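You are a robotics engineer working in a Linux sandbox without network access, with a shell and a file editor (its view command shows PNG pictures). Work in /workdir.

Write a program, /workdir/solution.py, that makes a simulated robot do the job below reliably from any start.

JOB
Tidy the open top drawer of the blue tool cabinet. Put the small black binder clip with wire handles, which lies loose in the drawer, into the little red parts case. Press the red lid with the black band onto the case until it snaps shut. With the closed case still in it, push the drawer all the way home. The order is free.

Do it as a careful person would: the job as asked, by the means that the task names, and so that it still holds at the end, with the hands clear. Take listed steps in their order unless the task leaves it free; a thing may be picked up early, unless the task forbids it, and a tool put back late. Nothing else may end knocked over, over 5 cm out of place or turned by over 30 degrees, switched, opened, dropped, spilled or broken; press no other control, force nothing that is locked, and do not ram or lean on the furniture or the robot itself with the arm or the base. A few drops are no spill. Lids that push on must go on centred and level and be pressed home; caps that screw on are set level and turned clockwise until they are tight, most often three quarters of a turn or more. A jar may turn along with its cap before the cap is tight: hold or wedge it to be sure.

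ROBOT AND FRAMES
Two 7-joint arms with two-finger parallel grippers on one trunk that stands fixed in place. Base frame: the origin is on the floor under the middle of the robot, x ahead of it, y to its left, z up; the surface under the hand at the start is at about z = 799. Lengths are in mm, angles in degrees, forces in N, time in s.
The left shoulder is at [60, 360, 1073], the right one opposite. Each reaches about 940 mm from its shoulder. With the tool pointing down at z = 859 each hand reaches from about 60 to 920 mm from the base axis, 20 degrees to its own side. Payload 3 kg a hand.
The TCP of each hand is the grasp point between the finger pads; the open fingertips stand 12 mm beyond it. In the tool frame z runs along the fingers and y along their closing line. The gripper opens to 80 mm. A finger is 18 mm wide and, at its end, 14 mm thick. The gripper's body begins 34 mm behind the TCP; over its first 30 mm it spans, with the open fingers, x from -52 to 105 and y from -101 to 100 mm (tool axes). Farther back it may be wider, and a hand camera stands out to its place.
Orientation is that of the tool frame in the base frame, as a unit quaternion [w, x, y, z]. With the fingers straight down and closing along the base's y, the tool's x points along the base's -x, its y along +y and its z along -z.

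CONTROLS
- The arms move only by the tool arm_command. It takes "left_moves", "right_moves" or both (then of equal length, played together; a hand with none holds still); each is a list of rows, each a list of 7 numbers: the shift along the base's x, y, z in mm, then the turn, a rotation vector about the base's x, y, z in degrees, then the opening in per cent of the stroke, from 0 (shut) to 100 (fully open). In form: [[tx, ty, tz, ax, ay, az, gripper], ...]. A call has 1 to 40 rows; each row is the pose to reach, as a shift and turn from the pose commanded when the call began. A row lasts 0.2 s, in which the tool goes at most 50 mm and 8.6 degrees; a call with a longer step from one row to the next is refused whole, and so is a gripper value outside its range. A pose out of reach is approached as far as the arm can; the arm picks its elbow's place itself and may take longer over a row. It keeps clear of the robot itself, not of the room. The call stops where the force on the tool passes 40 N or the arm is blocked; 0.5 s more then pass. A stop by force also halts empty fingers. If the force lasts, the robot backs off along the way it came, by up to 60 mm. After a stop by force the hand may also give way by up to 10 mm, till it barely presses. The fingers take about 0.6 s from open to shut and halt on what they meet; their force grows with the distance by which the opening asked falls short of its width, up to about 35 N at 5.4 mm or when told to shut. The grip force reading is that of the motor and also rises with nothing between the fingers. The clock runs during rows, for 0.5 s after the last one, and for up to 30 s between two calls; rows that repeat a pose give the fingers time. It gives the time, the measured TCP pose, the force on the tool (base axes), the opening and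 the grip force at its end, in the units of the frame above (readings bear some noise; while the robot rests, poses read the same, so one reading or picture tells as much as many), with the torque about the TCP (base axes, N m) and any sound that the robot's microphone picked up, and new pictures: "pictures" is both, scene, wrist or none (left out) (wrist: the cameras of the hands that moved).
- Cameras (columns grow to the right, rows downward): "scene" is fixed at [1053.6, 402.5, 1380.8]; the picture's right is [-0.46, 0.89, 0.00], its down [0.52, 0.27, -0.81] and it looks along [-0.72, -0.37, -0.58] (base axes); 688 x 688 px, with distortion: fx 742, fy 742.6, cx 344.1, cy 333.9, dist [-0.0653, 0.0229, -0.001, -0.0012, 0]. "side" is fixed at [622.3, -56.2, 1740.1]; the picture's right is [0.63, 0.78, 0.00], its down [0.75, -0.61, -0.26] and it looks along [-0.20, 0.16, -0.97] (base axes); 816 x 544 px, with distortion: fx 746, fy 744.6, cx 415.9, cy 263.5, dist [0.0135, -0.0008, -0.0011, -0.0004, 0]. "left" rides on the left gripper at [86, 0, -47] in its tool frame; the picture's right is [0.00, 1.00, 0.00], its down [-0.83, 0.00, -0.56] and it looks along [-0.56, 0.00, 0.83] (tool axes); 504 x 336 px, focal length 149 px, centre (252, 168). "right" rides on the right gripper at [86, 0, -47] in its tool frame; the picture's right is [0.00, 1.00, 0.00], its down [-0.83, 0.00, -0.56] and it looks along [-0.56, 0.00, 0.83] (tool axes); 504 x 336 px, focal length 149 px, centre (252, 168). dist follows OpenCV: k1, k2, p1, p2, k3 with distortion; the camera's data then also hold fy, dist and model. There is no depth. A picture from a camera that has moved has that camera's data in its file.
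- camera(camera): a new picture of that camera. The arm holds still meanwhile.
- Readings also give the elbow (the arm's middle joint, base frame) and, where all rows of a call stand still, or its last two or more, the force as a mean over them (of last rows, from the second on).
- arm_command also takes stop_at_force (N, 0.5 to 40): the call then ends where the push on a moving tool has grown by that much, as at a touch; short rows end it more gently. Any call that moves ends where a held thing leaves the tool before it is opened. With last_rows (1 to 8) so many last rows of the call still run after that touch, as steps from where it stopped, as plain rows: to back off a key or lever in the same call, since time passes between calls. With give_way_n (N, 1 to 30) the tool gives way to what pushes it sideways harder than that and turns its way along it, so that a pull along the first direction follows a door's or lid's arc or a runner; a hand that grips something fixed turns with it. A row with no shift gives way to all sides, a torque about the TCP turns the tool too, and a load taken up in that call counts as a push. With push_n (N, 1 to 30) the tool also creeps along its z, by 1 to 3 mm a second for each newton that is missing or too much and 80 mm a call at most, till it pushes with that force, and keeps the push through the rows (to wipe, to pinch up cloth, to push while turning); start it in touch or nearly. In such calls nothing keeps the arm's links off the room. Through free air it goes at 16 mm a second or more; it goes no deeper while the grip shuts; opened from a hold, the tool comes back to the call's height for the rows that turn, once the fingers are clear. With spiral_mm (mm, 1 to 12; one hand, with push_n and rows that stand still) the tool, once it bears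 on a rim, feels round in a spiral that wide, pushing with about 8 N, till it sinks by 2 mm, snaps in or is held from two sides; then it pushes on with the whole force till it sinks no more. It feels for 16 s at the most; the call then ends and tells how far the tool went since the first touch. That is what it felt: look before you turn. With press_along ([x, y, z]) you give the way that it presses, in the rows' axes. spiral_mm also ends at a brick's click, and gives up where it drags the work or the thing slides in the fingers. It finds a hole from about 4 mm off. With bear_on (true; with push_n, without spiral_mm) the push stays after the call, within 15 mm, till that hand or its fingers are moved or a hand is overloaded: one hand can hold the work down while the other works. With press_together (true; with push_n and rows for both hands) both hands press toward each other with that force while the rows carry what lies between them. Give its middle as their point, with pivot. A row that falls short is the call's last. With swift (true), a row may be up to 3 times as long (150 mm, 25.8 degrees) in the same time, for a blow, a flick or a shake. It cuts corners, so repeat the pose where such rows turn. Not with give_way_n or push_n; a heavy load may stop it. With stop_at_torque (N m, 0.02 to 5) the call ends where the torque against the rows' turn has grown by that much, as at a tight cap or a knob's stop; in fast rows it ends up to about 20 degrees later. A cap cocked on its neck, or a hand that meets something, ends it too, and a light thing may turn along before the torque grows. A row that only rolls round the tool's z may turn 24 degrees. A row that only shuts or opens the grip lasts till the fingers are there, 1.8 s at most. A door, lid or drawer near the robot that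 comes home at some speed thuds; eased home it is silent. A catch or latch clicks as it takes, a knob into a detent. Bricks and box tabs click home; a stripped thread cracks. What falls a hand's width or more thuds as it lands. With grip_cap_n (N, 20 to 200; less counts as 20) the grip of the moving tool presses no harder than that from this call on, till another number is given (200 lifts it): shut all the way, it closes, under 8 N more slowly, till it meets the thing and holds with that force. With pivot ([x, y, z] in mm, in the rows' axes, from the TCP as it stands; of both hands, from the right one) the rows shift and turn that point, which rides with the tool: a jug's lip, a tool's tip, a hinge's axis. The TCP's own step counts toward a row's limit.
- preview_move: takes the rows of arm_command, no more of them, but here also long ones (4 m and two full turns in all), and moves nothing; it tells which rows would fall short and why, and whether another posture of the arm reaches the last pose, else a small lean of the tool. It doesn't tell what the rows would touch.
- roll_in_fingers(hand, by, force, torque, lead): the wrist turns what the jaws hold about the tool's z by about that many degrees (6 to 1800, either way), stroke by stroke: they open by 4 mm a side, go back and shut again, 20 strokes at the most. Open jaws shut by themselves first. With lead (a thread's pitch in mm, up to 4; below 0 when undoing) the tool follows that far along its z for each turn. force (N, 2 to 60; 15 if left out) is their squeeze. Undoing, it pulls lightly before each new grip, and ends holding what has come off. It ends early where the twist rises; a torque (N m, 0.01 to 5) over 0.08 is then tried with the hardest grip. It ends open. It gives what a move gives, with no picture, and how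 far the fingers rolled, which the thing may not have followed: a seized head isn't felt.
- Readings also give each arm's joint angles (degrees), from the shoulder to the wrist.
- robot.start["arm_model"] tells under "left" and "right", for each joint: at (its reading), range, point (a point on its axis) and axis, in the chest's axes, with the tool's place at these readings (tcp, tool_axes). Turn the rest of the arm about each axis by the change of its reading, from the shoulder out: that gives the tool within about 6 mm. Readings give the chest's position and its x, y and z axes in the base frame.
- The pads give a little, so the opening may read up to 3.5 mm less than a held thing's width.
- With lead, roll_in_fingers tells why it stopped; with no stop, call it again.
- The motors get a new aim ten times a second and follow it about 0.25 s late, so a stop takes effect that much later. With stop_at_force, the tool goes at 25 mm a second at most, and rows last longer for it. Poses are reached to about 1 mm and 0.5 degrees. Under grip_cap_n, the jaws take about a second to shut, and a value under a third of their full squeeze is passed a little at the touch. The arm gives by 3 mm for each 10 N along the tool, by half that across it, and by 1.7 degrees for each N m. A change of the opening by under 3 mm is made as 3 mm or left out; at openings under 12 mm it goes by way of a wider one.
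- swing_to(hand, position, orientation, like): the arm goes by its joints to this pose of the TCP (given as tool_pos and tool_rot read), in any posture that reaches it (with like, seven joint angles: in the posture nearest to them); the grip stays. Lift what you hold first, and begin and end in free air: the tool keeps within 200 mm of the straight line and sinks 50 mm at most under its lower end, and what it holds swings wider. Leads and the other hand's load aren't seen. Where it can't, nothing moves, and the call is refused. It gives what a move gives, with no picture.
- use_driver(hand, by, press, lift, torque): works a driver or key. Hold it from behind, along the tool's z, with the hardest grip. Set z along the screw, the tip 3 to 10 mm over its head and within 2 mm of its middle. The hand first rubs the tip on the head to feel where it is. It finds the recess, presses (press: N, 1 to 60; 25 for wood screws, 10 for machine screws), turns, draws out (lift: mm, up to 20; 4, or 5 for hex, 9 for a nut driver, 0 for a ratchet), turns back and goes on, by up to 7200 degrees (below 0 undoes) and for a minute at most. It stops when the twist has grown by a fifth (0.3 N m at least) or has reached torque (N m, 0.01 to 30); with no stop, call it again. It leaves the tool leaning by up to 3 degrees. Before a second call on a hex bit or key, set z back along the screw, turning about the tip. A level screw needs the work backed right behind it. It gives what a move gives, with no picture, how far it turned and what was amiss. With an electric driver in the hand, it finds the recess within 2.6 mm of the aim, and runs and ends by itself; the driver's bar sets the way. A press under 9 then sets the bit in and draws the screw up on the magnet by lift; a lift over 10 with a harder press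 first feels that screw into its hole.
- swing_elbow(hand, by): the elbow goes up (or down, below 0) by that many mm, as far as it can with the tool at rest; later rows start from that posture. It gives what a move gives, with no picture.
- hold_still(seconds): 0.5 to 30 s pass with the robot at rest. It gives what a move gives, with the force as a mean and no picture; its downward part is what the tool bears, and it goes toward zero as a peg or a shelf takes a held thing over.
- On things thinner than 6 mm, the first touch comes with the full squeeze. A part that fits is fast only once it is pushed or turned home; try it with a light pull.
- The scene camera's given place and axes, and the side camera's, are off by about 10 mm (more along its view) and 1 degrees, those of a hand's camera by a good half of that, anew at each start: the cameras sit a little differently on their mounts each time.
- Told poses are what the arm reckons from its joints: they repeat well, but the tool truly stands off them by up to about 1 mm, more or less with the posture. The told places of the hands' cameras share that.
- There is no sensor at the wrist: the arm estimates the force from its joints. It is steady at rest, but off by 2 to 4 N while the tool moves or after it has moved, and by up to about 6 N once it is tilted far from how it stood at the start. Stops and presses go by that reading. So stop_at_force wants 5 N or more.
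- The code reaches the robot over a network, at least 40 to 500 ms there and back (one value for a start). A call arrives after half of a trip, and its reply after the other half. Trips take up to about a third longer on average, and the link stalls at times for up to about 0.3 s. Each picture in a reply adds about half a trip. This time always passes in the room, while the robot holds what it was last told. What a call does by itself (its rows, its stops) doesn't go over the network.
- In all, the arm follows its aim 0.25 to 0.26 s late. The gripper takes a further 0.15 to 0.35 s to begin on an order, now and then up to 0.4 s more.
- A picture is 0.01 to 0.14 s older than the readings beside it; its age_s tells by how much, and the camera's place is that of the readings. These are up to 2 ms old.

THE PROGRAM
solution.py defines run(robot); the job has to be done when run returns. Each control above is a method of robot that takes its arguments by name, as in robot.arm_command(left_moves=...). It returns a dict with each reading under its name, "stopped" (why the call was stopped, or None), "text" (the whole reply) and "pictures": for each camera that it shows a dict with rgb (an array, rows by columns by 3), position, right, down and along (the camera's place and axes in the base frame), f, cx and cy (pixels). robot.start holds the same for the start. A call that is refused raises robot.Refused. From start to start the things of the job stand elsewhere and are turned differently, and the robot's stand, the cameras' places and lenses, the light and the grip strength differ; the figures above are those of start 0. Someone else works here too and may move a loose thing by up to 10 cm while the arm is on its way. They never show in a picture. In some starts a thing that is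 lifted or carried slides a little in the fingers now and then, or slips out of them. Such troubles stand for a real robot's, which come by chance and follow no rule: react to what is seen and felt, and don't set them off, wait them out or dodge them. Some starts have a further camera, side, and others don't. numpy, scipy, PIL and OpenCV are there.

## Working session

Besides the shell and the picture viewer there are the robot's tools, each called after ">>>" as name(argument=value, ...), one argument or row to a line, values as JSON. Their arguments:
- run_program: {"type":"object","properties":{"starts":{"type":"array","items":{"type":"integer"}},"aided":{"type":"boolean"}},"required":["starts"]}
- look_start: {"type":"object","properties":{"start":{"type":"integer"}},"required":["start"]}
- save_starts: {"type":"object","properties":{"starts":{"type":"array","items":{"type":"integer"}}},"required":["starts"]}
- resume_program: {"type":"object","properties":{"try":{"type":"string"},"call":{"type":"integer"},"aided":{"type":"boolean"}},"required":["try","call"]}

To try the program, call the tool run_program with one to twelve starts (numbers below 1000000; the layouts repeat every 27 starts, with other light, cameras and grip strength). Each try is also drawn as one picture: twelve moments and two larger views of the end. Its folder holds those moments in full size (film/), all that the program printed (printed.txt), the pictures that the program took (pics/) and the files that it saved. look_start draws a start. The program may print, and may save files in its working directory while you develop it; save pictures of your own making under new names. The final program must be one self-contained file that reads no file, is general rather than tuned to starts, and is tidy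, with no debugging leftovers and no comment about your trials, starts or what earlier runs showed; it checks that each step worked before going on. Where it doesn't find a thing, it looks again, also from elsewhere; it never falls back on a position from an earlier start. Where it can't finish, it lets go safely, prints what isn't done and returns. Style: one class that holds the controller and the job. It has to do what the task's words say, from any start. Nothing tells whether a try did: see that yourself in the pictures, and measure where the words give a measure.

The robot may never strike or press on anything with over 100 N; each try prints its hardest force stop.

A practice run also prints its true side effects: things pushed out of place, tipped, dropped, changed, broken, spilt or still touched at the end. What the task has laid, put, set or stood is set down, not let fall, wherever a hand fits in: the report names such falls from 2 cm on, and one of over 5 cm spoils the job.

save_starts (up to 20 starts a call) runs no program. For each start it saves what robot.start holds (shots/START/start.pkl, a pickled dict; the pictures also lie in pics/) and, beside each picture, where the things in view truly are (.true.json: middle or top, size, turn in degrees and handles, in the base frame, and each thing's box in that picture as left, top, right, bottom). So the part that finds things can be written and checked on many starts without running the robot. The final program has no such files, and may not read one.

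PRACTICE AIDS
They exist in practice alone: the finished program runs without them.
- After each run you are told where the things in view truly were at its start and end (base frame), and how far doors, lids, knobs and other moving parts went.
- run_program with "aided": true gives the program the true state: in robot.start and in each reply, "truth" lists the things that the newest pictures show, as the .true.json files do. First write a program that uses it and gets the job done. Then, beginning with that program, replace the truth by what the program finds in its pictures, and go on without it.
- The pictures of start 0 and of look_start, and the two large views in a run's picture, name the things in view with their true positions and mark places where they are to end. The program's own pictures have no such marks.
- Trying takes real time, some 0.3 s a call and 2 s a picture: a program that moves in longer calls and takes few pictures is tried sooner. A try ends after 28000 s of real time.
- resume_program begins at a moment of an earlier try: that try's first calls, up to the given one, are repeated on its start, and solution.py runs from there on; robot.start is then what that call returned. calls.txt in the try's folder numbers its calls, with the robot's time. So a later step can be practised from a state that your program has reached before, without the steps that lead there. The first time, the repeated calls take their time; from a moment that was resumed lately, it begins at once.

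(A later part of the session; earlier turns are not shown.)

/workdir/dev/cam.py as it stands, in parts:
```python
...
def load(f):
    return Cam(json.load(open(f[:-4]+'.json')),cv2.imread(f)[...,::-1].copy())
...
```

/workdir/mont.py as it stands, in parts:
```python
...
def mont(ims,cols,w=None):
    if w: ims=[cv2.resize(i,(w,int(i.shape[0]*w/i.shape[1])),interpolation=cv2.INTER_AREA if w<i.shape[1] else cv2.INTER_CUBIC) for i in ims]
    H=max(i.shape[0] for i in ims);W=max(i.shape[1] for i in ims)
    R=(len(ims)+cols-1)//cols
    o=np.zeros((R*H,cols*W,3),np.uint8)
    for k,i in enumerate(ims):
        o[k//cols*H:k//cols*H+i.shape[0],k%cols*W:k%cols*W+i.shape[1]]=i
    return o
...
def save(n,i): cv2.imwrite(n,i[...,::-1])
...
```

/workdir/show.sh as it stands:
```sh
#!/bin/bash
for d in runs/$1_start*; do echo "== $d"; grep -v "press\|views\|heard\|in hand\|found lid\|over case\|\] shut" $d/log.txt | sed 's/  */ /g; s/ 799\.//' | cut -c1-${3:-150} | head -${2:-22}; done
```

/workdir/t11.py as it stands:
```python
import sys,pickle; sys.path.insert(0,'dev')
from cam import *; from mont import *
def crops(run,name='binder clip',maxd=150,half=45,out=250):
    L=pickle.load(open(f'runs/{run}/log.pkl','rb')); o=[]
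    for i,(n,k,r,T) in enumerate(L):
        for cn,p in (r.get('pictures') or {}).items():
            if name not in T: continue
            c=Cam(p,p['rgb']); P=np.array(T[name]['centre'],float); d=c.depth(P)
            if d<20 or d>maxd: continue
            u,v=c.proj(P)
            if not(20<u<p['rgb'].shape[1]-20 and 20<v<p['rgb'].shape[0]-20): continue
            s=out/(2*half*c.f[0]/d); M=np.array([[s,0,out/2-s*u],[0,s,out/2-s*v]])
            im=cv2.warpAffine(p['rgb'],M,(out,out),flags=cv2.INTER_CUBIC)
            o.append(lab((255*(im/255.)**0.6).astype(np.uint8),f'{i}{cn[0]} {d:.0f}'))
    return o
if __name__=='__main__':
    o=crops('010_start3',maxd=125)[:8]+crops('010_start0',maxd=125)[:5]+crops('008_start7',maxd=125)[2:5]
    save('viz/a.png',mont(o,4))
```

>>> run_program(
  starts=[5,7,31,33,38,39,40,41,43,45],
  aided=true,
)

```text
start 5: the program ran to its end; ended at 174 s after 106 calls; force stops 0; side effects: none; picture: runs/014_start5/film.png
truly, at the start (base frame, mm): binder clip middle [437.0, 177.0, 807.0], turned -160.0 degrees; red fuse case middle [643.0, -163.0, 819.0], turned -108.0 degrees; top tool cabinet drawer middle [501.0, 50.0, 841.0], slid to 330.0 (shut 0.0, open 375.0); lab oven heat dial middle [699.0, -110.0, 1032.0], turned to -0.0 degrees (shut 0.0, open 270.0); lab oven door middle [716.0, 47.0, 1315.0], turned to 0.0 degrees (shut 0.0, open 110.0); fuse case lid middle [530.0, -100.0, 806.0], turned 90.0 degrees
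truly, at the end (base frame, mm): binder clip middle [953.0, -190.0, 811.0], turned 146.0 degrees; red fuse case middle [955.0, -182.0, 819.0], turned -124.0 degrees; top tool cabinet drawer middle [831.0, 50.0, 841.0], slid to 0.0 (shut 0.0, open 375.0); lab oven heat dial middle [699.0, -110.0, 1032.0], turned to -0.0 degrees (shut 0.0, open 270.0); second tool cabinet drawer middle [831.0, 50.0, 694.0], slid to 0.0 (shut 0.0, open 375.0); fuse case lid middle [955.0, -182.0, 846.0], turned 56.0 degrees; lab oven door middle [716.0, 47.0, 1315.0], turned to 0.0 degrees (shut 0.0, open 110.0)
truly, parts that move: top tool cabinet drawer slides from 0 (shut) to 375 (open) mm: 330 at the start, 0 to 330 on the way, 0 at the end; lab oven heat dial turns from 0 (shut) to 270 (open) degrees: -0 at the start, -0 to -0 on the way, -0 at the end; lab oven door turns from 0 (shut) to 110 (open) degrees: 0 at the start, 0 to 0 on the way, 0 at the end; second tool cabinet drawer slides from 0 (shut) to 375 (open) mm: 0 at the start, 0 to 0 on the way, 0 at the end; third tool cabinet drawer slides from 0 (shut) to 375 (open) mm: 0 at the start, 0 to 0 on the way, 0 at the end
{'clip': True, 'lid': True, 'case': True, 'drawer': True} | setbacks 0 leant 0 cpu 8 s

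start 7: the program ran to its end; ended at 571 s after 273 calls; force stops 0; side effects: red box was pushed out of place; picture: runs/014_start7/film.png
truly, at the start (base frame, mm): binder clip middle [368.0, 100.0, 807.0], turned 89.0 degrees; red fuse case middle [544.0, 211.0, 819.0], turned 105.0 degrees; top tool cabinet drawer middle [602.0, -35.0, 841.0], slid to 330.0 (shut 0.0, open 375.0); lab oven heat dial middle [855.0, -8.0, 1032.0], turned to -0.0 degrees (shut 0.0, open 270.0); lab oven door middle [756.0, 115.0, 1315.0], turned to 0.0 degrees (shut 0.0, open 110.0); fuse case lid middle [728.0, -120.0, 806.0], turned 135.0 degrees
truly, at the end (base frame, mm): binder clip middle [465.0, 113.0, 811.0], turned -167.0 degrees; red fuse case middle [458.0, 126.0, 819.0], turned 105.0 degrees; top tool cabinet drawer middle [602.0, -35.0, 841.0], slid to 330.0 (shut 0.0, open 375.0); fuse case lid middle [728.0, -120.0, 806.0], turned 135.0 degrees; lab oven heat dial middle [855.0, -8.0, 1032.0], turned to -0.0 degrees (shut 0.0, open 270.0)
truly, parts that move: top tool cabinet drawer slides from 0 (shut) to 375 (open) mm: 330 at the start, 330 to 330 on the way, 330 at the end; lab oven heat dial turns from 0 (shut) to 270 (open) degrees: -0 at the start, -0 to -0 on the way, -0 at the end; lab oven door turns from 0 (shut) to 110 (open) degrees: 0 at the start, 0 to 0 on the way, 0 at the end; second tool cabinet drawer slides from 0 (shut) to 375 (open) mm: 0 at the start, 0 to 0 on the way, 0 at the end
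{'clip': False, 'lid': False, 'case': False, 'drawer': False} | setbacks 8 leant 0 cpu 92 s

start 31: the program ran to its end; ended at 317 s after 268 calls; force stops 0; side effects: none; picture: runs/014_start31/film.png
truly, at the start (base frame, mm): binder clip middle [367.0, 166.0, 807.0], turned 21.0 degrees; red fuse case middle [536.0, -74.0, 819.0], turned -10.0 degrees; top tool cabinet drawer middle [401.0, 50.0, 841.0], slid to 330.0 (shut 0.0, open 375.0); lab oven heat dial middle [599.0, -110.0, 1032.0], turned to -0.0 degrees (shut 0.0, open 270.0); lab oven door middle [616.0, 47.0, 1315.0], turned to 0.0 degrees (shut 0.0, open 110.0); fuse case lid middle [430.0, -100.0, 806.0], turned 90.0 degrees
truly, at the end (base frame, mm): binder clip middle [543.0, -40.0, 811.0], turned -123.0 degrees; red fuse case middle [543.0, -38.0, 819.0], turned -32.0 degrees; top tool cabinet drawer middle [401.0, 50.0, 841.0], slid to 329.9 (shut 0.0, open 375.0); fuse case lid middle [543.0, -38.0, 846.0], turned 148.0 degrees; lab oven heat dial middle [599.0, -110.0, 1032.0], turned to -0.0 degrees (shut 0.0, open 270.0); second tool cabinet drawer middle [731.0, 50.0, 694.0], slid to 0.0 (shut 0.0, open 375.0); third tool cabinet drawer middle [731.0, 50.0, 547.0], slid to 0.0 (shut 0.0, open 375.0)
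truly, parts that move: top tool cabinet drawer slides from 0 (shut) to 375 (open) mm: 330 at the start, 329.9 to 330 on the way, 329.9 at the end; lab oven heat dial turns from 0 (shut) to 270 (open) degrees: -0 at the start, -0 to -0 on the way, -0 at the end; lab oven door turns from 0 (shut) to 110 (open) degrees: 0 at the start, 0 to 0 on the way, 0 at the end; second tool cabinet drawer slides from 0 (shut) to 375 (open) mm: 0 at the start, 0 to 0 on the way, 0 at the end; third tool cabinet drawer slides from 0 (shut) to 375 (open) mm: 0 at the start, 0 to 0 on the way, 0 at the end
{'clip': True, 'lid': True, 'case': False, 'drawer': False} | setbacks 0 leant 0 cpu 8 s

start 33: the program ran to its end; ended at 150 s after 74 calls; force stops 0; side effects: none; picture: runs/014_start33/film.png
truly, at the start (base frame, mm): binder clip middle [593.0, 95.0, 807.0], turned -133.0 degrees; red fuse case middle [471.0, 88.0, 819.0], turned 35.0 degrees; top tool cabinet drawer middle [531.0, 36.0, 841.0], slid to 330.0 (shut 0.0, open 375.0); lab oven door middle [686.0, 186.0, 1315.0], turned to 0.0 degrees (shut 0.0, open 110.0); lab oven heat dial middle [784.0, 63.0, 1032.0], turned to -0.0 degrees (shut 0.0, open 270.0); fuse case lid middle [658.0, -49.0, 806.0], turned 135.0 degrees
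truly, at the end (base frame, mm): binder clip middle [712.0, 329.0, 811.0], turned 125.0 degrees; red fuse case middle [712.0, 329.0, 819.0], turned 35.0 degrees; top tool cabinet drawer middle [764.0, 269.0, 841.0], slid to 0.0 (shut 0.0, open 375.0); lab oven heat dial middle [784.0, 63.0, 1032.0], turned to -0.0 degrees (shut 0.0, open 270.0); fuse case lid middle [712.0, 329.0, 846.0], turned 35.0 degrees; second tool cabinet drawer middle [764.0, 269.0, 694.0], slid to 0.0 (shut 0.0, open 375.0); lab oven door middle [686.0, 186.0, 1315.0], turned to 0.0 degrees (shut 0.0, open 110.0); third tool cabinet drawer middle [764.0, 269.0, 547.0], slid to 0.0 (shut 0.0, open 375.0)
truly, parts that move: top tool cabinet drawer slides from 0 (shut) to 375 (open) mm: 330 at the start, -0 to 330 on the way, 0 at the end; lab oven door turns from 0 (shut) to 110 (open) degrees: 0 at the start, 0 to 0 on the way, 0 at the end; lab oven heat dial turns from 0 (shut) to 270 (open) degrees: -0 at the start, -0 to -0 on the way, -0 at the end; second tool cabinet drawer slides from 0 (shut) to 375 (open) mm: 0 at the start, 0 to 0 on the way, 0 at the end; third tool cabinet drawer slides from 0 (shut) to 375 (open) mm: 0 at the start, 0 to 0 on the way, 0 at the end
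{'clip': True, 'lid': True, 'case': True, 'drawer': True} | setbacks 0 leant 0 cpu 3 s

start 38: the program ran to its end; ended at 294 s after 247 calls; force stops 0; side effects: none; picture: runs/014_start38/film.png
truly, at the start (base frame, mm): binder clip middle [806.0, 110.0, 807.0], turned 128.0 degrees; red fuse case middle [686.0, 35.0, 819.0], turned -48.0 degrees; top tool cabinet drawer middle [602.0, 35.0, 841.0], slid to 330.0 (shut 0.0, open 375.0); lab oven heat dial middle [629.0, -219.0, 1032.0], turned to -0.0 degrees (shut 0.0, open 270.0); lab oven door middle [752.0, -120.0, 1315.0], turned to 0.0 degrees (shut 0.0, open 110.0); fuse case lid middle [516.0, -92.0, 806.0], turned 45.0 degrees
truly, at the end (base frame, mm): binder clip middle [796.0, 112.0, 801.0], turned 122.0 degrees; red fuse case middle [686.0, 35.0, 819.0], turned -48.0 degrees; top tool cabinet drawer middle [602.0, 35.0, 841.0], slid to 330.0 (shut 0.0, open 375.0); fuse case lid middle [516.0, -92.0, 806.0], turned 45.0 degrees; second tool cabinet drawer middle [835.0, -199.0, 694.0], slid to 0.0 (shut 0.0, open 375.0); lab oven heat dial middle [629.0, -219.0, 1032.0], turned to -0.0 degrees (shut 0.0, open 270.0)
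truly, parts that move: top tool cabinet drawer slides from 0 (shut) to 375 (open) mm: 330 at the start, 330 to 330 on the way, 330 at the end; lab oven heat dial turns from 0 (shut) to 270 (open) degrees: -0 at the start, -0 to -0 on the way, -0 at the end; lab oven door turns from 0 (shut) to 110 (open) degrees: 0 at the start, 0 to 0 on the way, 0 at the end; second tool cabinet drawer slides from 0 (shut) to 375 (open) mm: 0 at the start, 0 to 0 on the way, 0 at the end
{'clip': False, 'lid': False, 'case': False, 'drawer': False} | setbacks 2 leant 0 cpu 11 s

start 39: the program ran to its end; ended at 137 s after 84 calls; force stops 0; side effects: none; picture: runs/014_start39/film.png
truly, at the start (base frame, mm): binder clip middle [558.0, 136.0, 807.0], turned -43.0 degrees; red fuse case middle [654.0, 45.0, 819.0], turned -15.0 degrees; top tool cabinet drawer middle [566.0, 70.0, 841.0], slid to 330.0 (shut 0.0, open 375.0); lab oven heat dial middle [593.0, -183.0, 1032.0], turned to -0.0 degrees (shut 0.0, open 270.0); fuse case lid middle [481.0, -57.0, 806.0], turned 45.0 degrees; lab oven door middle [716.0, -85.0, 1315.0], turned to 0.0 degrees (shut 0.0, open 110.0)
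truly, at the end (base frame, mm): binder clip middle [906.0, -198.0, 811.0], turned -103.0 degrees; red fuse case middle [897.0, -198.0, 819.0], turned -16.0 degrees; top tool cabinet drawer middle [800.0, -163.0, 841.0], slid to -0.0 (shut 0.0, open 375.0); lab oven heat dial middle [593.0, -183.0, 1032.0], turned to -0.0 degrees (shut 0.0, open 270.0); second tool cabinet drawer middle [800.0, -163.0, 694.0], slid to 0.0 (shut 0.0, open 375.0); fuse case lid middle [897.0, -198.0, 846.0], turned 165.0 degrees; lab oven door middle [716.0, -85.0, 1315.0], turned to 0.0 degrees (shut 0.0, open 110.0); third tool cabinet drawer middle [800.0, -163.0, 547.0], slid to 0.0 (shut 0.0, open 375.0)
truly, parts that move: top tool cabinet drawer slides from 0 (shut) to 375 (open) mm: 330 at the start, -0 to 330 on the way, -0 at the end; lab oven heat dial turns from 0 (shut) to 270 (open) degrees: -0 at the start, -0 to -0 on the way, -0 at the end; lab oven door turns from 0 (shut) to 110 (open) degrees: 0 at the start, 0 to 0 on the way, 0 at the end; second tool cabinet drawer slides from 0 (shut) to 375 (open) mm: 0 at the start, 0 to 0 on the way, 0 at the end; third tool cabinet drawer slides from 0 (shut) to 375 (open) mm: 0 at the start, 0 to 0 on the way, 0 at the end
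{'clip': True, 'lid': True, 'case': True, 'drawer': True} | setbacks 1 leant 0 cpu 9 s

start 40: the program ran to its end; ended at 320 s after 247 calls; force stops 0; side effects: none; picture: runs/014_start40/film.png
truly, at the start (base frame, mm): binder clip middle [542.0, 114.0, 807.0], turned -177.0 degrees; red fuse case middle [702.0, 125.0, 819.0], turned 5.0 degrees; top tool cabinet drawer middle [551.0, 0.0, 841.0], slid to 330.0 (shut 0.0, open 375.0); lab oven heat dial middle [749.0, -160.0, 1032.0], turned to 0.0 degrees (shut 0.0, open 270.0); fuse case lid middle [580.0, -150.0, 806.0], turned 90.0 degrees; lab oven door middle [766.0, -3.0, 1315.0], turned to 0.0 degrees (shut 0.0, open 110.0)
truly, at the end (base frame, mm): binder clip middle [597.0, 148.0, 801.0], turned -145.0 degrees; red fuse case middle [702.0, 125.0, 819.0], turned 5.0 degrees; top tool cabinet drawer middle [551.0, 0.0, 841.0], slid to 330.0 (shut 0.0, open 375.0); fuse case lid middle [580.0, -150.0, 806.0], turned 90.0 degrees; second tool cabinet drawer middle [881.0, 0.0, 694.0], slid to 0.0 (shut 0.0, open 375.0); lab oven heat dial middle [749.0, -160.0, 1032.0], turned to 0.0 degrees (shut 0.0, open 270.0)
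truly, parts that move: top tool cabinet drawer slides from 0 (shut) to 375 (open) mm: 330 at the start, 330 to 330 on the way, 330 at the end; lab oven heat dial turns from 0 (shut) to 270 (open) degrees: 0 at the start, 0 to 0 on the way, 0 at the end; lab oven door turns from 0 (shut) to 110 (open) degrees: 0 at the start, 0 to 0 on the way, 0 at the end; second tool cabinet drawer slides from 0 (shut) to 375 (open) mm: 0 at the start, 0 to 0 on the way, 0 at the end; third tool cabinet drawer slides from 0 (shut) to 375 (open) mm: 0 at the start, 0 to 0 on the way, 0 at the end
{'clip': False, 'lid': False, 'case': False, 'drawer': False} | setbacks 1 leant 0 cpu 15 s

start 41: the program ran to its end; ended at 124 s after 74 calls; force stops 0; side effects: none; picture: runs/014_start41/film.png
truly, at the start (base frame, mm): binder clip middle [805.0, 58.0, 807.0], turned -69.0 degrees; red fuse case middle [671.0, 35.0, 819.0], turned 10.0 degrees; top tool cabinet drawer middle [602.0, 35.0, 841.0], slid to 330.0 (shut 0.0, open 375.0); lab oven heat dial middle [629.0, -218.0, 1032.0], turned to 0.0 degrees (shut 0.0, open 270.0); lab oven door middle [752.0, -120.0, 1315.0], turned to 0.0 degrees (shut 0.0, open 110.0); fuse case lid middle [516.0, -92.0, 806.0], turned 45.0 degrees
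truly, at the end (base frame, mm): binder clip middle [925.0, -204.0, 811.0], turned -84.0 degrees; red fuse case middle [911.0, -208.0, 819.0], turned 10.0 degrees; top tool cabinet drawer middle [835.0, -199.0, 841.0], slid to 0.0 (shut 0.0, open 375.0); lab oven heat dial middle [629.0, -218.0, 1032.0], turned to 0.0 degrees (shut 0.0, open 270.0); fuse case lid middle [911.0, -208.0, 846.0], turned 10.0 degrees; second tool cabinet drawer middle [835.0, -199.0, 694.0], slid to 0.0 (shut 0.0, open 375.0); lab oven door middle [752.0, -120.0, 1315.0], turned to 0.0 degrees (shut 0.0, open 110.0); third tool cabinet drawer middle [835.0, -199.0, 547.0], slid to 0.0 (shut 0.0, open 375.0)
truly, parts that move: top tool cabinet drawer slides from 0 (shut) to 375 (open) mm: 330 at the start, 0 to 330 on the way, 0 at the end; lab oven heat dial turns from 0 (shut) to 270 (open) degrees: 0 at the start, 0 to 0 on the way, 0 at the end; lab oven door turns from 0 (shut) to 110 (open) degrees: 0 at the start, 0 to 0 on the way, 0 at the end; second tool cabinet drawer slides from 0 (shut) to 375 (open) mm: 0 at the start, 0 to 0 on the way, 0 at the end; third tool cabinet drawer slides from 0 (shut) to 375 (open) mm: 0 at the start, 0 to 0 on the way, 0 at the end
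{'clip': True, 'lid': True, 'case': True, 'drawer': True} | setbacks 0 leant 0 cpu 2 s

start 43: the program ran to its end; ended at 147 s after 90 calls; force stops 0; side effects: none; picture: runs/014_start43/film.png
truly, at the start (base frame, mm): binder clip middle [550.0, 21.0, 807.0], turned 69.0 degrees; red fuse case middle [707.0, -81.0, 819.0], turned -44.0 degrees; top tool cabinet drawer middle [602.0, 35.0, 841.0], slid to 330.0 (shut 0.0, open 375.0); lab oven heat dial middle [629.0, -218.0, 1032.0], turned to -0.0 degrees (shut 0.0, open 270.0); fuse case lid middle [516.0, -92.0, 806.0], turned 45.0 degrees; lab oven door middle [752.0, -120.0, 1315.0], turned to 0.0 degrees (shut 0.0, open 110.0)
truly, at the end (base frame, mm): binder clip middle [933.0, -305.0, 811.0], turned 44.0 degrees; red fuse case middle [942.0, -314.0, 819.0], turned -44.0 degrees; top tool cabinet drawer middle [835.0, -199.0, 841.0], slid to 0.0 (shut 0.0, open 375.0); lab oven heat dial middle [629.0, -218.0, 1032.0], turned to -0.0 degrees (shut 0.0, open 270.0); second tool cabinet drawer middle [835.0, -199.0, 694.0], slid to 0.0 (shut 0.0, open 375.0); fuse case lid middle [942.0, -314.0, 846.0], turned -44.0 degrees; lab oven door middle [752.0, -120.0, 1315.0], turned to 0.0 degrees (shut 0.0, open 110.0); third tool cabinet drawer middle [835.0, -199.0, 547.0], slid to 0.0 (shut 0.0, open 375.0)
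truly, parts that move: top tool cabinet drawer slides from 0 (shut) to 375 (open) mm: 330 at the start, 0 to 330 on the way, 0 at the end; lab oven heat dial turns from 0 (shut) to 270 (open) degrees: -0 at the start, -0 to -0 on the way, -0 at the end; lab oven door turns from 0 (shut) to 110 (open) degrees: 0 at the start, 0 to 0 on the way, 0 at the end; second tool cabinet drawer slides from 0 (shut) to 375 (open) mm: 0 at the start, 0 to 0 on the way, 0 at the end; third tool cabinet drawer slides from 0 (shut) to 375 (open) mm: 0 at the start, 0 to 0 on the way, 0 at the end
{'clip': True, 'lid': True, 'case': True, 'drawer': True} | setbacks 2 leant 0 cpu 4 s

start 45: the program ran to its end; ended at 116 s after 69 calls; force stops 0; side effects: none; picture: runs/014_start45/film.png
truly, at the start (base frame, mm): binder clip middle [515.0, -78.0, 807.0], turned -172.0 degrees; red fuse case middle [465.0, 130.0, 819.0], turned -31.0 degrees; top tool cabinet drawer middle [401.0, -50.0, 841.0], slid to 330.0 (shut 0.0, open 375.0); lab oven heat dial middle [599.0, -210.0, 1032.0], turned to -0.0 degrees (shut 0.0, open 270.0); lab oven door middle [616.0, -53.0, 1315.0], turned to 0.0 degrees (shut 0.0, open 110.0); fuse case lid middle [430.0, -200.0, 806.0], turned 90.0 degrees
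truly, at the end (base frame, mm): binder clip middle [818.0, 122.0, 811.0], turned -134.0 degrees; red fuse case middle [810.0, 129.0, 819.0], turned -31.0 degrees; top tool cabinet drawer middle [731.0, -50.0, 841.0], slid to 0.0 (shut 0.0, open 375.0); lab oven heat dial middle [599.0, -210.0, 1032.0], turned to -0.0 degrees (shut 0.0, open 270.0); fuse case lid middle [810.0, 129.0, 846.0], turned -31.0 degrees; second tool cabinet drawer middle [731.0, -50.0, 694.0], slid to 0.0 (shut 0.0, open 375.0); lab oven door middle [616.0, -53.0, 1315.0], turned to 0.0 degrees (shut 0.0, open 110.0); third tool cabinet drawer middle [731.0, -50.0, 547.0], slid to 0.0 (shut 0.0, open 375.0)
truly, parts that move: top tool cabinet drawer slides from 0 (shut) to 375 (open) mm: 330 at the start, -0 to 330 on the way, 0 at the end; lab oven heat dial turns from 0 (shut) to 270 (open) degrees: -0 at the start, -0 to -0 on the way, -0 at the end; lab oven door turns from 0 (shut) to 110 (open) degrees: 0 at the start, 0 to 0 on the way, 0 at the end; second tool cabinet drawer slides from 0 (shut) to 375 (open) mm: 0 at the start, 0 to 0 on the way, 0 at the end; third tool cabinet drawer slides from 0 (shut) to 375 (open) mm: 0 at the start, 0 to 0 on the way, 0 at the end
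{'clip': True, 'lid': True, 'case': True, 'drawer': True} | setbacks 0 leant 0 cpu 1 s
```

```bash
cd /workdir; for s in 38 40 31; do echo "== $s"; grep -v "press\|views\|heard\|in hand\|found lid\|over case\|\] shut" runs/014_start$s/log.txt | sed 's/  */ /g; s/ 799\.//' | cut -c1-150 | head -15; done
```

```text
== 38
[0 t=0] start clip [194.2 197.3 173. ] case [162.4 59.4 -3. ] lid [ 132. -150.6 90. ]
[27 t=48] pick clip left [196. 212.2 816.9 -97. 30. 0. ] w 32
setback: the clip does not lie where it was expected
[34 t=68] found case [162.4 59.4 -3. ] 
[36 t=68] found clip [271.3 137.2 172. ] lying
[36 t=68] pinch clip [271.3 137.2 172. ] left [269.8 137.4 814.4 -8. -15. 0. ] open 80.0 by [-94. 34.2 0. ]
[47 t=86] found clip [178. 171.1 172. ] lying
[47 t=86] pick clip left [180.5 188.9 814. 82. 0. 0. ] w 32
 [54] !! stopped in row 6 (left hand): the held thing left the tool; the commanded pose is now the measured one
setback: the left hand was stopped: stopped in row 6 (left hand): the held thing left the tool; the commanded pose is now the measured one
[55 t=97] found case [162.4 59.4 -3. ] 
[57 t=97] found clip [178. 155.6 167. ] standing
[57 t=97] lay down standing
[57 t=97] stroke clip [178. 155.6 167. ] left [170.3 122.4 848.1 77. 0. 0. ] open 0 by [12.4 53.6 0. ]
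[66 t=107] found clip [185.7 191.6 167. ] side
== 40
[0 t=0] start clip [ 94. 114. -177.] case [254. 125. 5.] lid [ 132. -150. 90.]
[25 t=45] pinch clip [ 94. 114. -177.] left [ 94. 114. 812.5 -177. 0. 0. ] open 80.0 by [37.6 13.7 0. ]
[38 t=71] found clip [ 132. 128. -177.] lying
[38 t=71] pick clip left [131.1 146. 814. -87. 0. 0. ] w 32
 [46] !! stopped in row 6 (left hand): the held thing left the tool; the commanded pose is now the measured one
setback: the left hand was stopped: stopped in row 6 (left hand): the held thing left the tool; the commanded pose is now the measured one
[47 t=84] found case [254. 125. 5.] 
[49 t=84] found clip [ 172. 116. -145.] standing
[49 t=84] lay down standing
[49 t=84] stroke clip [ 172. 116. -145.] left [191.5 88.1 848.1 35. 0. 0. ] open 0 by [-31.5 45.1 0. ]
[58 t=98] found clip [ 149. 148. -145.] side
[58 t=98] lay down side
[58 t=98] stroke clip [ 149. 148. -145.] left [168.5 120.1 833.4 35. 0. 0. ] open 0 by [-31.5 45.1 0. ]
[67 t=108] found clip [ 149. 148. -145.] side
[67 t=108] lay down side
== 31
[0 t=0] start clip [ 69. 116. 21.] case [ 238. -124. -10.] lid [ 132. -150. 90.]
[25 t=42] pinch clip [ 69. 116. 21.] left [ 71.7 115.6 812.5 -169. 0. 0. ] open 80.0 by [ 65. -112.6 0. ]
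[38 t=68] found clip [134. 2. 20.] lying
[38 t=68] pick case left [ 213.4 -119.7 833. -10. 0. 0. ] w 50
[50 t=88] found case [214. -76. -30.] 
[50 t=88] pick clip left [140.2 -14.9 814. -70. 0. 0. ] w 32
[64 t=109] clip [803.0, 820.0] [ 3.6 -0.2 0. ]
[64 t=109] pick lid left [ 132. -150. 814. -90. 0. 0.] w 52
[84 t=137] lid [839.0, 853.0] [ 0. 0. 0. 180.]
[84 t=137] stroke case [214. -76. -30.] left [134.8 -62. 816.9 -10. -15. 0. ] open 14 by [ 32.7 -10.9 0. ]
[93 t=147] found case [223. -85. -30.] 
[93 t=147] stroke case [223. -85. -30.] left [143.8 -71. 816.9 -10. -15. 0. ] open 14 by [23.2 -6.6 0. ]
[102 t=156] found case [225. -85. -30.] 
[102 t=156] stroke case [225. -85. -30.] left [145.8 -71. 816.9 -10. -15. 0. ] open 14 by [23.2 -6.6 0. ]
[111 t=164] found case [226. -84. -31.] 
```

```bash
cd /workdir && grep -v "press\|views\|heard\|in hand\|found lid\|over case\|\] shut" runs/014_start7/log.txt | sed 's/  */ /g; s/ 799\.//' | cut -c1-130 | awk '!seen[substr($0,index($0,"]")+1)]++' | head -48
```

```text
[0 t=0] start clip [ 33. 260.9 44. ] case [235.9 215. 60. ] lid [ 132. -149.2 90. ]
[26 t=56] pick case left [214.2 177.3 838. -30. 0. 0. ] w 3
[40 t=85] found case [200.6 215. 60. ] 
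[40 t=85] drag clip [ 33. 260.9 44. ] left [ 41.1 190.5 829.8 0. 45. 0. ] open 80.0 by [ 35. -60.6 0. ]
[49 t=103] found clip [ 35.8 253.9 44. ] lying
[49 t=103] drag clip [ 35.8 253.9 44. ] left [ 48.5 183.6 828.9 -165. -15. 0. ] open 80.0 by [ 99.6 -83.6 0. ]
[60 t=127] found clip [ 39.4 250.3 45. ] lying
[60 t=127] drag clip [ 39.4 250.3 45. ] left [ 52.5 180.1 828.9 -165. -15. 0. ] open 80.0 by [ 99.6 -83.6 0. ]
[69 t=143] drag clip [ 39.4 250.3 45. ] left [ 37.7 195.9 824.8 -15. 45. 0. ] open 80.0 by [ 53.6 -45. 0. ]
[78 t=161] found clip [ 47.8 241.8 47. ] lying
[78 t=161] drag clip [ 47.8 241.8 47. ] left [ 80.1 192.9 822. -150. 0. 0. ] open 80.0 by [ 65. -112.6 0. ]
[89 t=185] found clip [113.6 130.8 41. ] lying
[89 t=185] pick clip left [ 125.4 117.2 814. -229. 0. 0. ] w 32
[103 t=208] clip [803.0, 844.0] [-15.1 -2.2 0. ]
[104 t=208] found clip [ 195.6 200.1 -207. ] side
[104 t=208] lay down side
[104 t=208] pick case left [ 200.5 212.9 834.9 -120. 15. 0. ] w 50
[117 t=231] found case [211.2 119.5 50. ] 
[117 t=231] stroke clip [ 195.6 200.1 -207. ] left [ 180.2 169.8 833.4 -237. 0. 0. ] open 0 by [25. 49. 0.]
setback: the clip does not lie where it was expected
[122 t=237] found clip [ 202.7 106.8 -219. ] lying
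[122 t=237] pick case left [ 210.2 118.3 834.9 -130. 15. 0. ] w 50
[134 t=267] found case [199.2 215. 60. ] 
[134 t=267] pick clip left [ 213.4 120. 815.4 -129. 10. 0. ] w 32
[139 t=270] found clip [ 194.2 200.1 -209. ] lying
[139 t=270] pick case left [ 198.4 213.6 834.9 -120. 15. 0. ] w 50
[151 t=297] found case [116.4 215.7 60. ] 
[151 t=297] pinch clip [ 194.2 200.1 -209. ] left [199.5 197. 812.5 -49. 0. 0. ] open 80.0 by [-20. -34.6 0. ]
[156 t=302] found clip [ 111.5 200.8 -209. ] lying
[156 t=302] pick case right [116.4 215.7 833. 60. 0. 0. ] w 50
[172 t=347] found case [198.5 214.3 60. ] 
[172 t=347] pinch clip [ 111.5 200.8 -209. ] right [103.3 185.9 812.5 51. 0. 0. ] open 40.0 by [ 12.2 -68.9 0. ]
[177 t=350] pick case right [197.7 212.9 834.9 60. -15. 0. ] w 50
[189 t=378] found case [115. 215.7 60. ] 
[189 t=378] pinch clip [ 194.2 200.1 -209. ] left [ 199.5 197. 812.5 -229. 0. 0. ] open 80.0 by [-20. -34.6 0. ]
[199 t=401] found clip [ 112.2 200.1 -209. ] lying
[199 t=401] pick case right [115. 215.7 833. 60. 0. 0. ] w 50
[215 t=444] found case [198.5 215.7 60. ] 
[215 t=444] pinch clip [ 112.2 200.1 -209. ] left [ 104. 185.2 812.5 -129. 0. 0. ] open 40.0 by [ 12.2 -68.9 0. ]
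[223 t=463] found clip [ 195.6 200.1 -209. ] lying
[223 t=463] pick case left [ 197.7 214.3 834.9 -120. 15. 0. ] w 50
[235 t=490] pinch clip [ 195.6 200.1 -209. ] left [ 195.4 201.5 814.4 -219. -15. 0. ] open 80.0 by [-20. -34.6 0. ]
[240 t=495] found clip [ 112.9 199.4 -210. ] lying
[256 t=540] pinch clip [ 112.9 199.4 -210. ] right [104.4 184.7 812.5 50. 0. 0. ] open 40.0 by [ 12.2 -68.9 0. ]
[261 t=543] found clip [ 193.5 200.8 -212. ] lying
[261 t=543] pick case right [198.4 213.6 834.9 60. -15. 0. ] w 50
{'clip': False, 'lid': False, 'case': False, 'drawer': False}
```

```bash
cd /workdir && python3 - <<'E'
import pickle
for run,calls in(('014_start38',(52,53,54,66)),('014_start40',(44,45,46,58)),('014_start7',range(96,104)),('014_start43',range(38,60)),('014_start41',range(36,50))):
    L=pickle.load(open(f'runs/{run}/log.pkl','rb')); last=None
    for i in calls:
        n,k,r,T=L[i]; t=T['binder clip']; x=(t['centre'],t['yaw'],t['tilt'],t['foot_top_z'])
        if x!=last: print(run,i,*x,r.get('left_tool_pos'),r.get('left_grip_width'))
        last=x
E
python3 - <<'E'
import sys; sys.path.insert(0,'/workdir'); import os; os.chdir('/workdir')
from t11 import *
o=crops('014_start7',maxd=170,half=60); print(len(o))
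L=[x for x in o]
save('viz/a.png',mont(crops('014_start38',maxd=170)[-2:]+crops('014_start40',maxd=170)[-2:]+o[8:16],4))
E
```

```text
014_start38 52 [776.0, 103.0, 807.0] 127.0 0 [799.0, 816.0] [790.3, 113.6, 814.3] 58.0
014_start38 54 [765.0, 92.0, 824.0] 122.0 97 [797.0, 851.0] [790.4, 113.7, 879.4] 0.0
014_start38 66 [796.0, 112.0, 801.0] 122.0 166 [786.0, 816.0] None None
014_start40 44 [580.0, 128.0, 807.0] -177.0 0 [799.0, 816.0] [579.0, 145.5, 814.1] 31.2
014_start40 45 [580.0, 129.0, 872.0] -177.0 0 [864.0, 880.0] [579.1, 146.4, 878.9] 31.2
014_start40 46 [620.0, 116.0, 824.0] -145.0 97 [797.0, 851.0] [620.7, 137.0, 879.3] 0.0
014_start40 58 [597.0, 148.0, 801.0] -145.0 166 [786.0, 816.0] None None
014_start7 96 [516.0, 66.0, 872.0] 86.0 0 [864.0, 881.0] [534.1, 64.7, 878.5] 31.3
014_start7 97 [519.0, 187.0, 872.0] -165.0 12 [858.0, 886.0] [514.5, 202.8, 882.0] 31.3
014_start7 99 [520.0, 187.0, 872.0] -165.0 12 [858.0, 886.0] [515.2, 202.3, 882.0] 31.3
014_start7 100 [520.0, 187.0, 844.0] -165.0 12 [830.0, 858.0] [515.3, 202.3, 854.3] 31.3
014_start7 101 [526.0, 172.0, 823.0] -162.0 30 [803.0, 844.0] [515.2, 202.4, 854.4] 44.4
014_start43 38 [629.0, 17.0, 807.0] 69.0 0 [799.0, 816.0] [269.5, 539.7, 1129.8] 80.0
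014_start43 40 [629.0, 18.0, 807.0] 70.0 0 [799.0, 816.0] [269.5, 539.7, 1129.8] 80.0
014_start43 52 [629.0, 18.0, 872.0] 70.0 0 [864.0, 881.0] [269.6, 539.7, 1129.8] 80.0
014_start43 53 [708.0, -82.0, 872.0] 46.0 12 [858.0, 886.0] [269.6, 539.7, 1129.8] 80.0
014_start43 54 [707.0, -82.0, 872.0] 46.0 12 [858.0, 886.0] None None
014_start43 56 [707.0, -82.0, 844.0] 46.0 12 [830.0, 858.0] [269.5, 539.7, 1129.8] 80.0
014_start43 57 [699.0, -71.0, 811.0] 44.0 0 [803.0, 820.0] [269.5, 539.7, 1129.8] 80.0
014_start41 36 [805.0, 58.0, 807.0] -69.0 0 [799.0, 816.0] [787.4, 51.5, 816.1] 58.0
014_start41 37 [808.0, 54.0, 807.0] -85.0 1 [799.0, 816.0] [787.2, 51.6, 815.4] 31.3
014_start41 38 [808.0, 54.0, 872.0] -85.0 1 [863.0, 880.0] [786.9, 51.2, 880.0] 31.3
014_start41 39 [672.0, 35.0, 874.0] -81.0 0 [866.0, 883.0] [651.6, 31.8, 882.2] 31.3
014_start41 41 [673.0, 35.0, 874.0] -81.0 0 [866.0, 883.0] [651.9, 31.6, 882.3] 31.3
014_start41 42 [673.0, 35.0, 846.0] -81.0 1 [838.0, 855.0] [651.8, 31.6, 854.4] 31.3
014_start41 43 [686.0, 38.0, 811.0] -84.0 0 [803.0, 820.0] [651.8, 31.6, 854.4] 44.2
56
```

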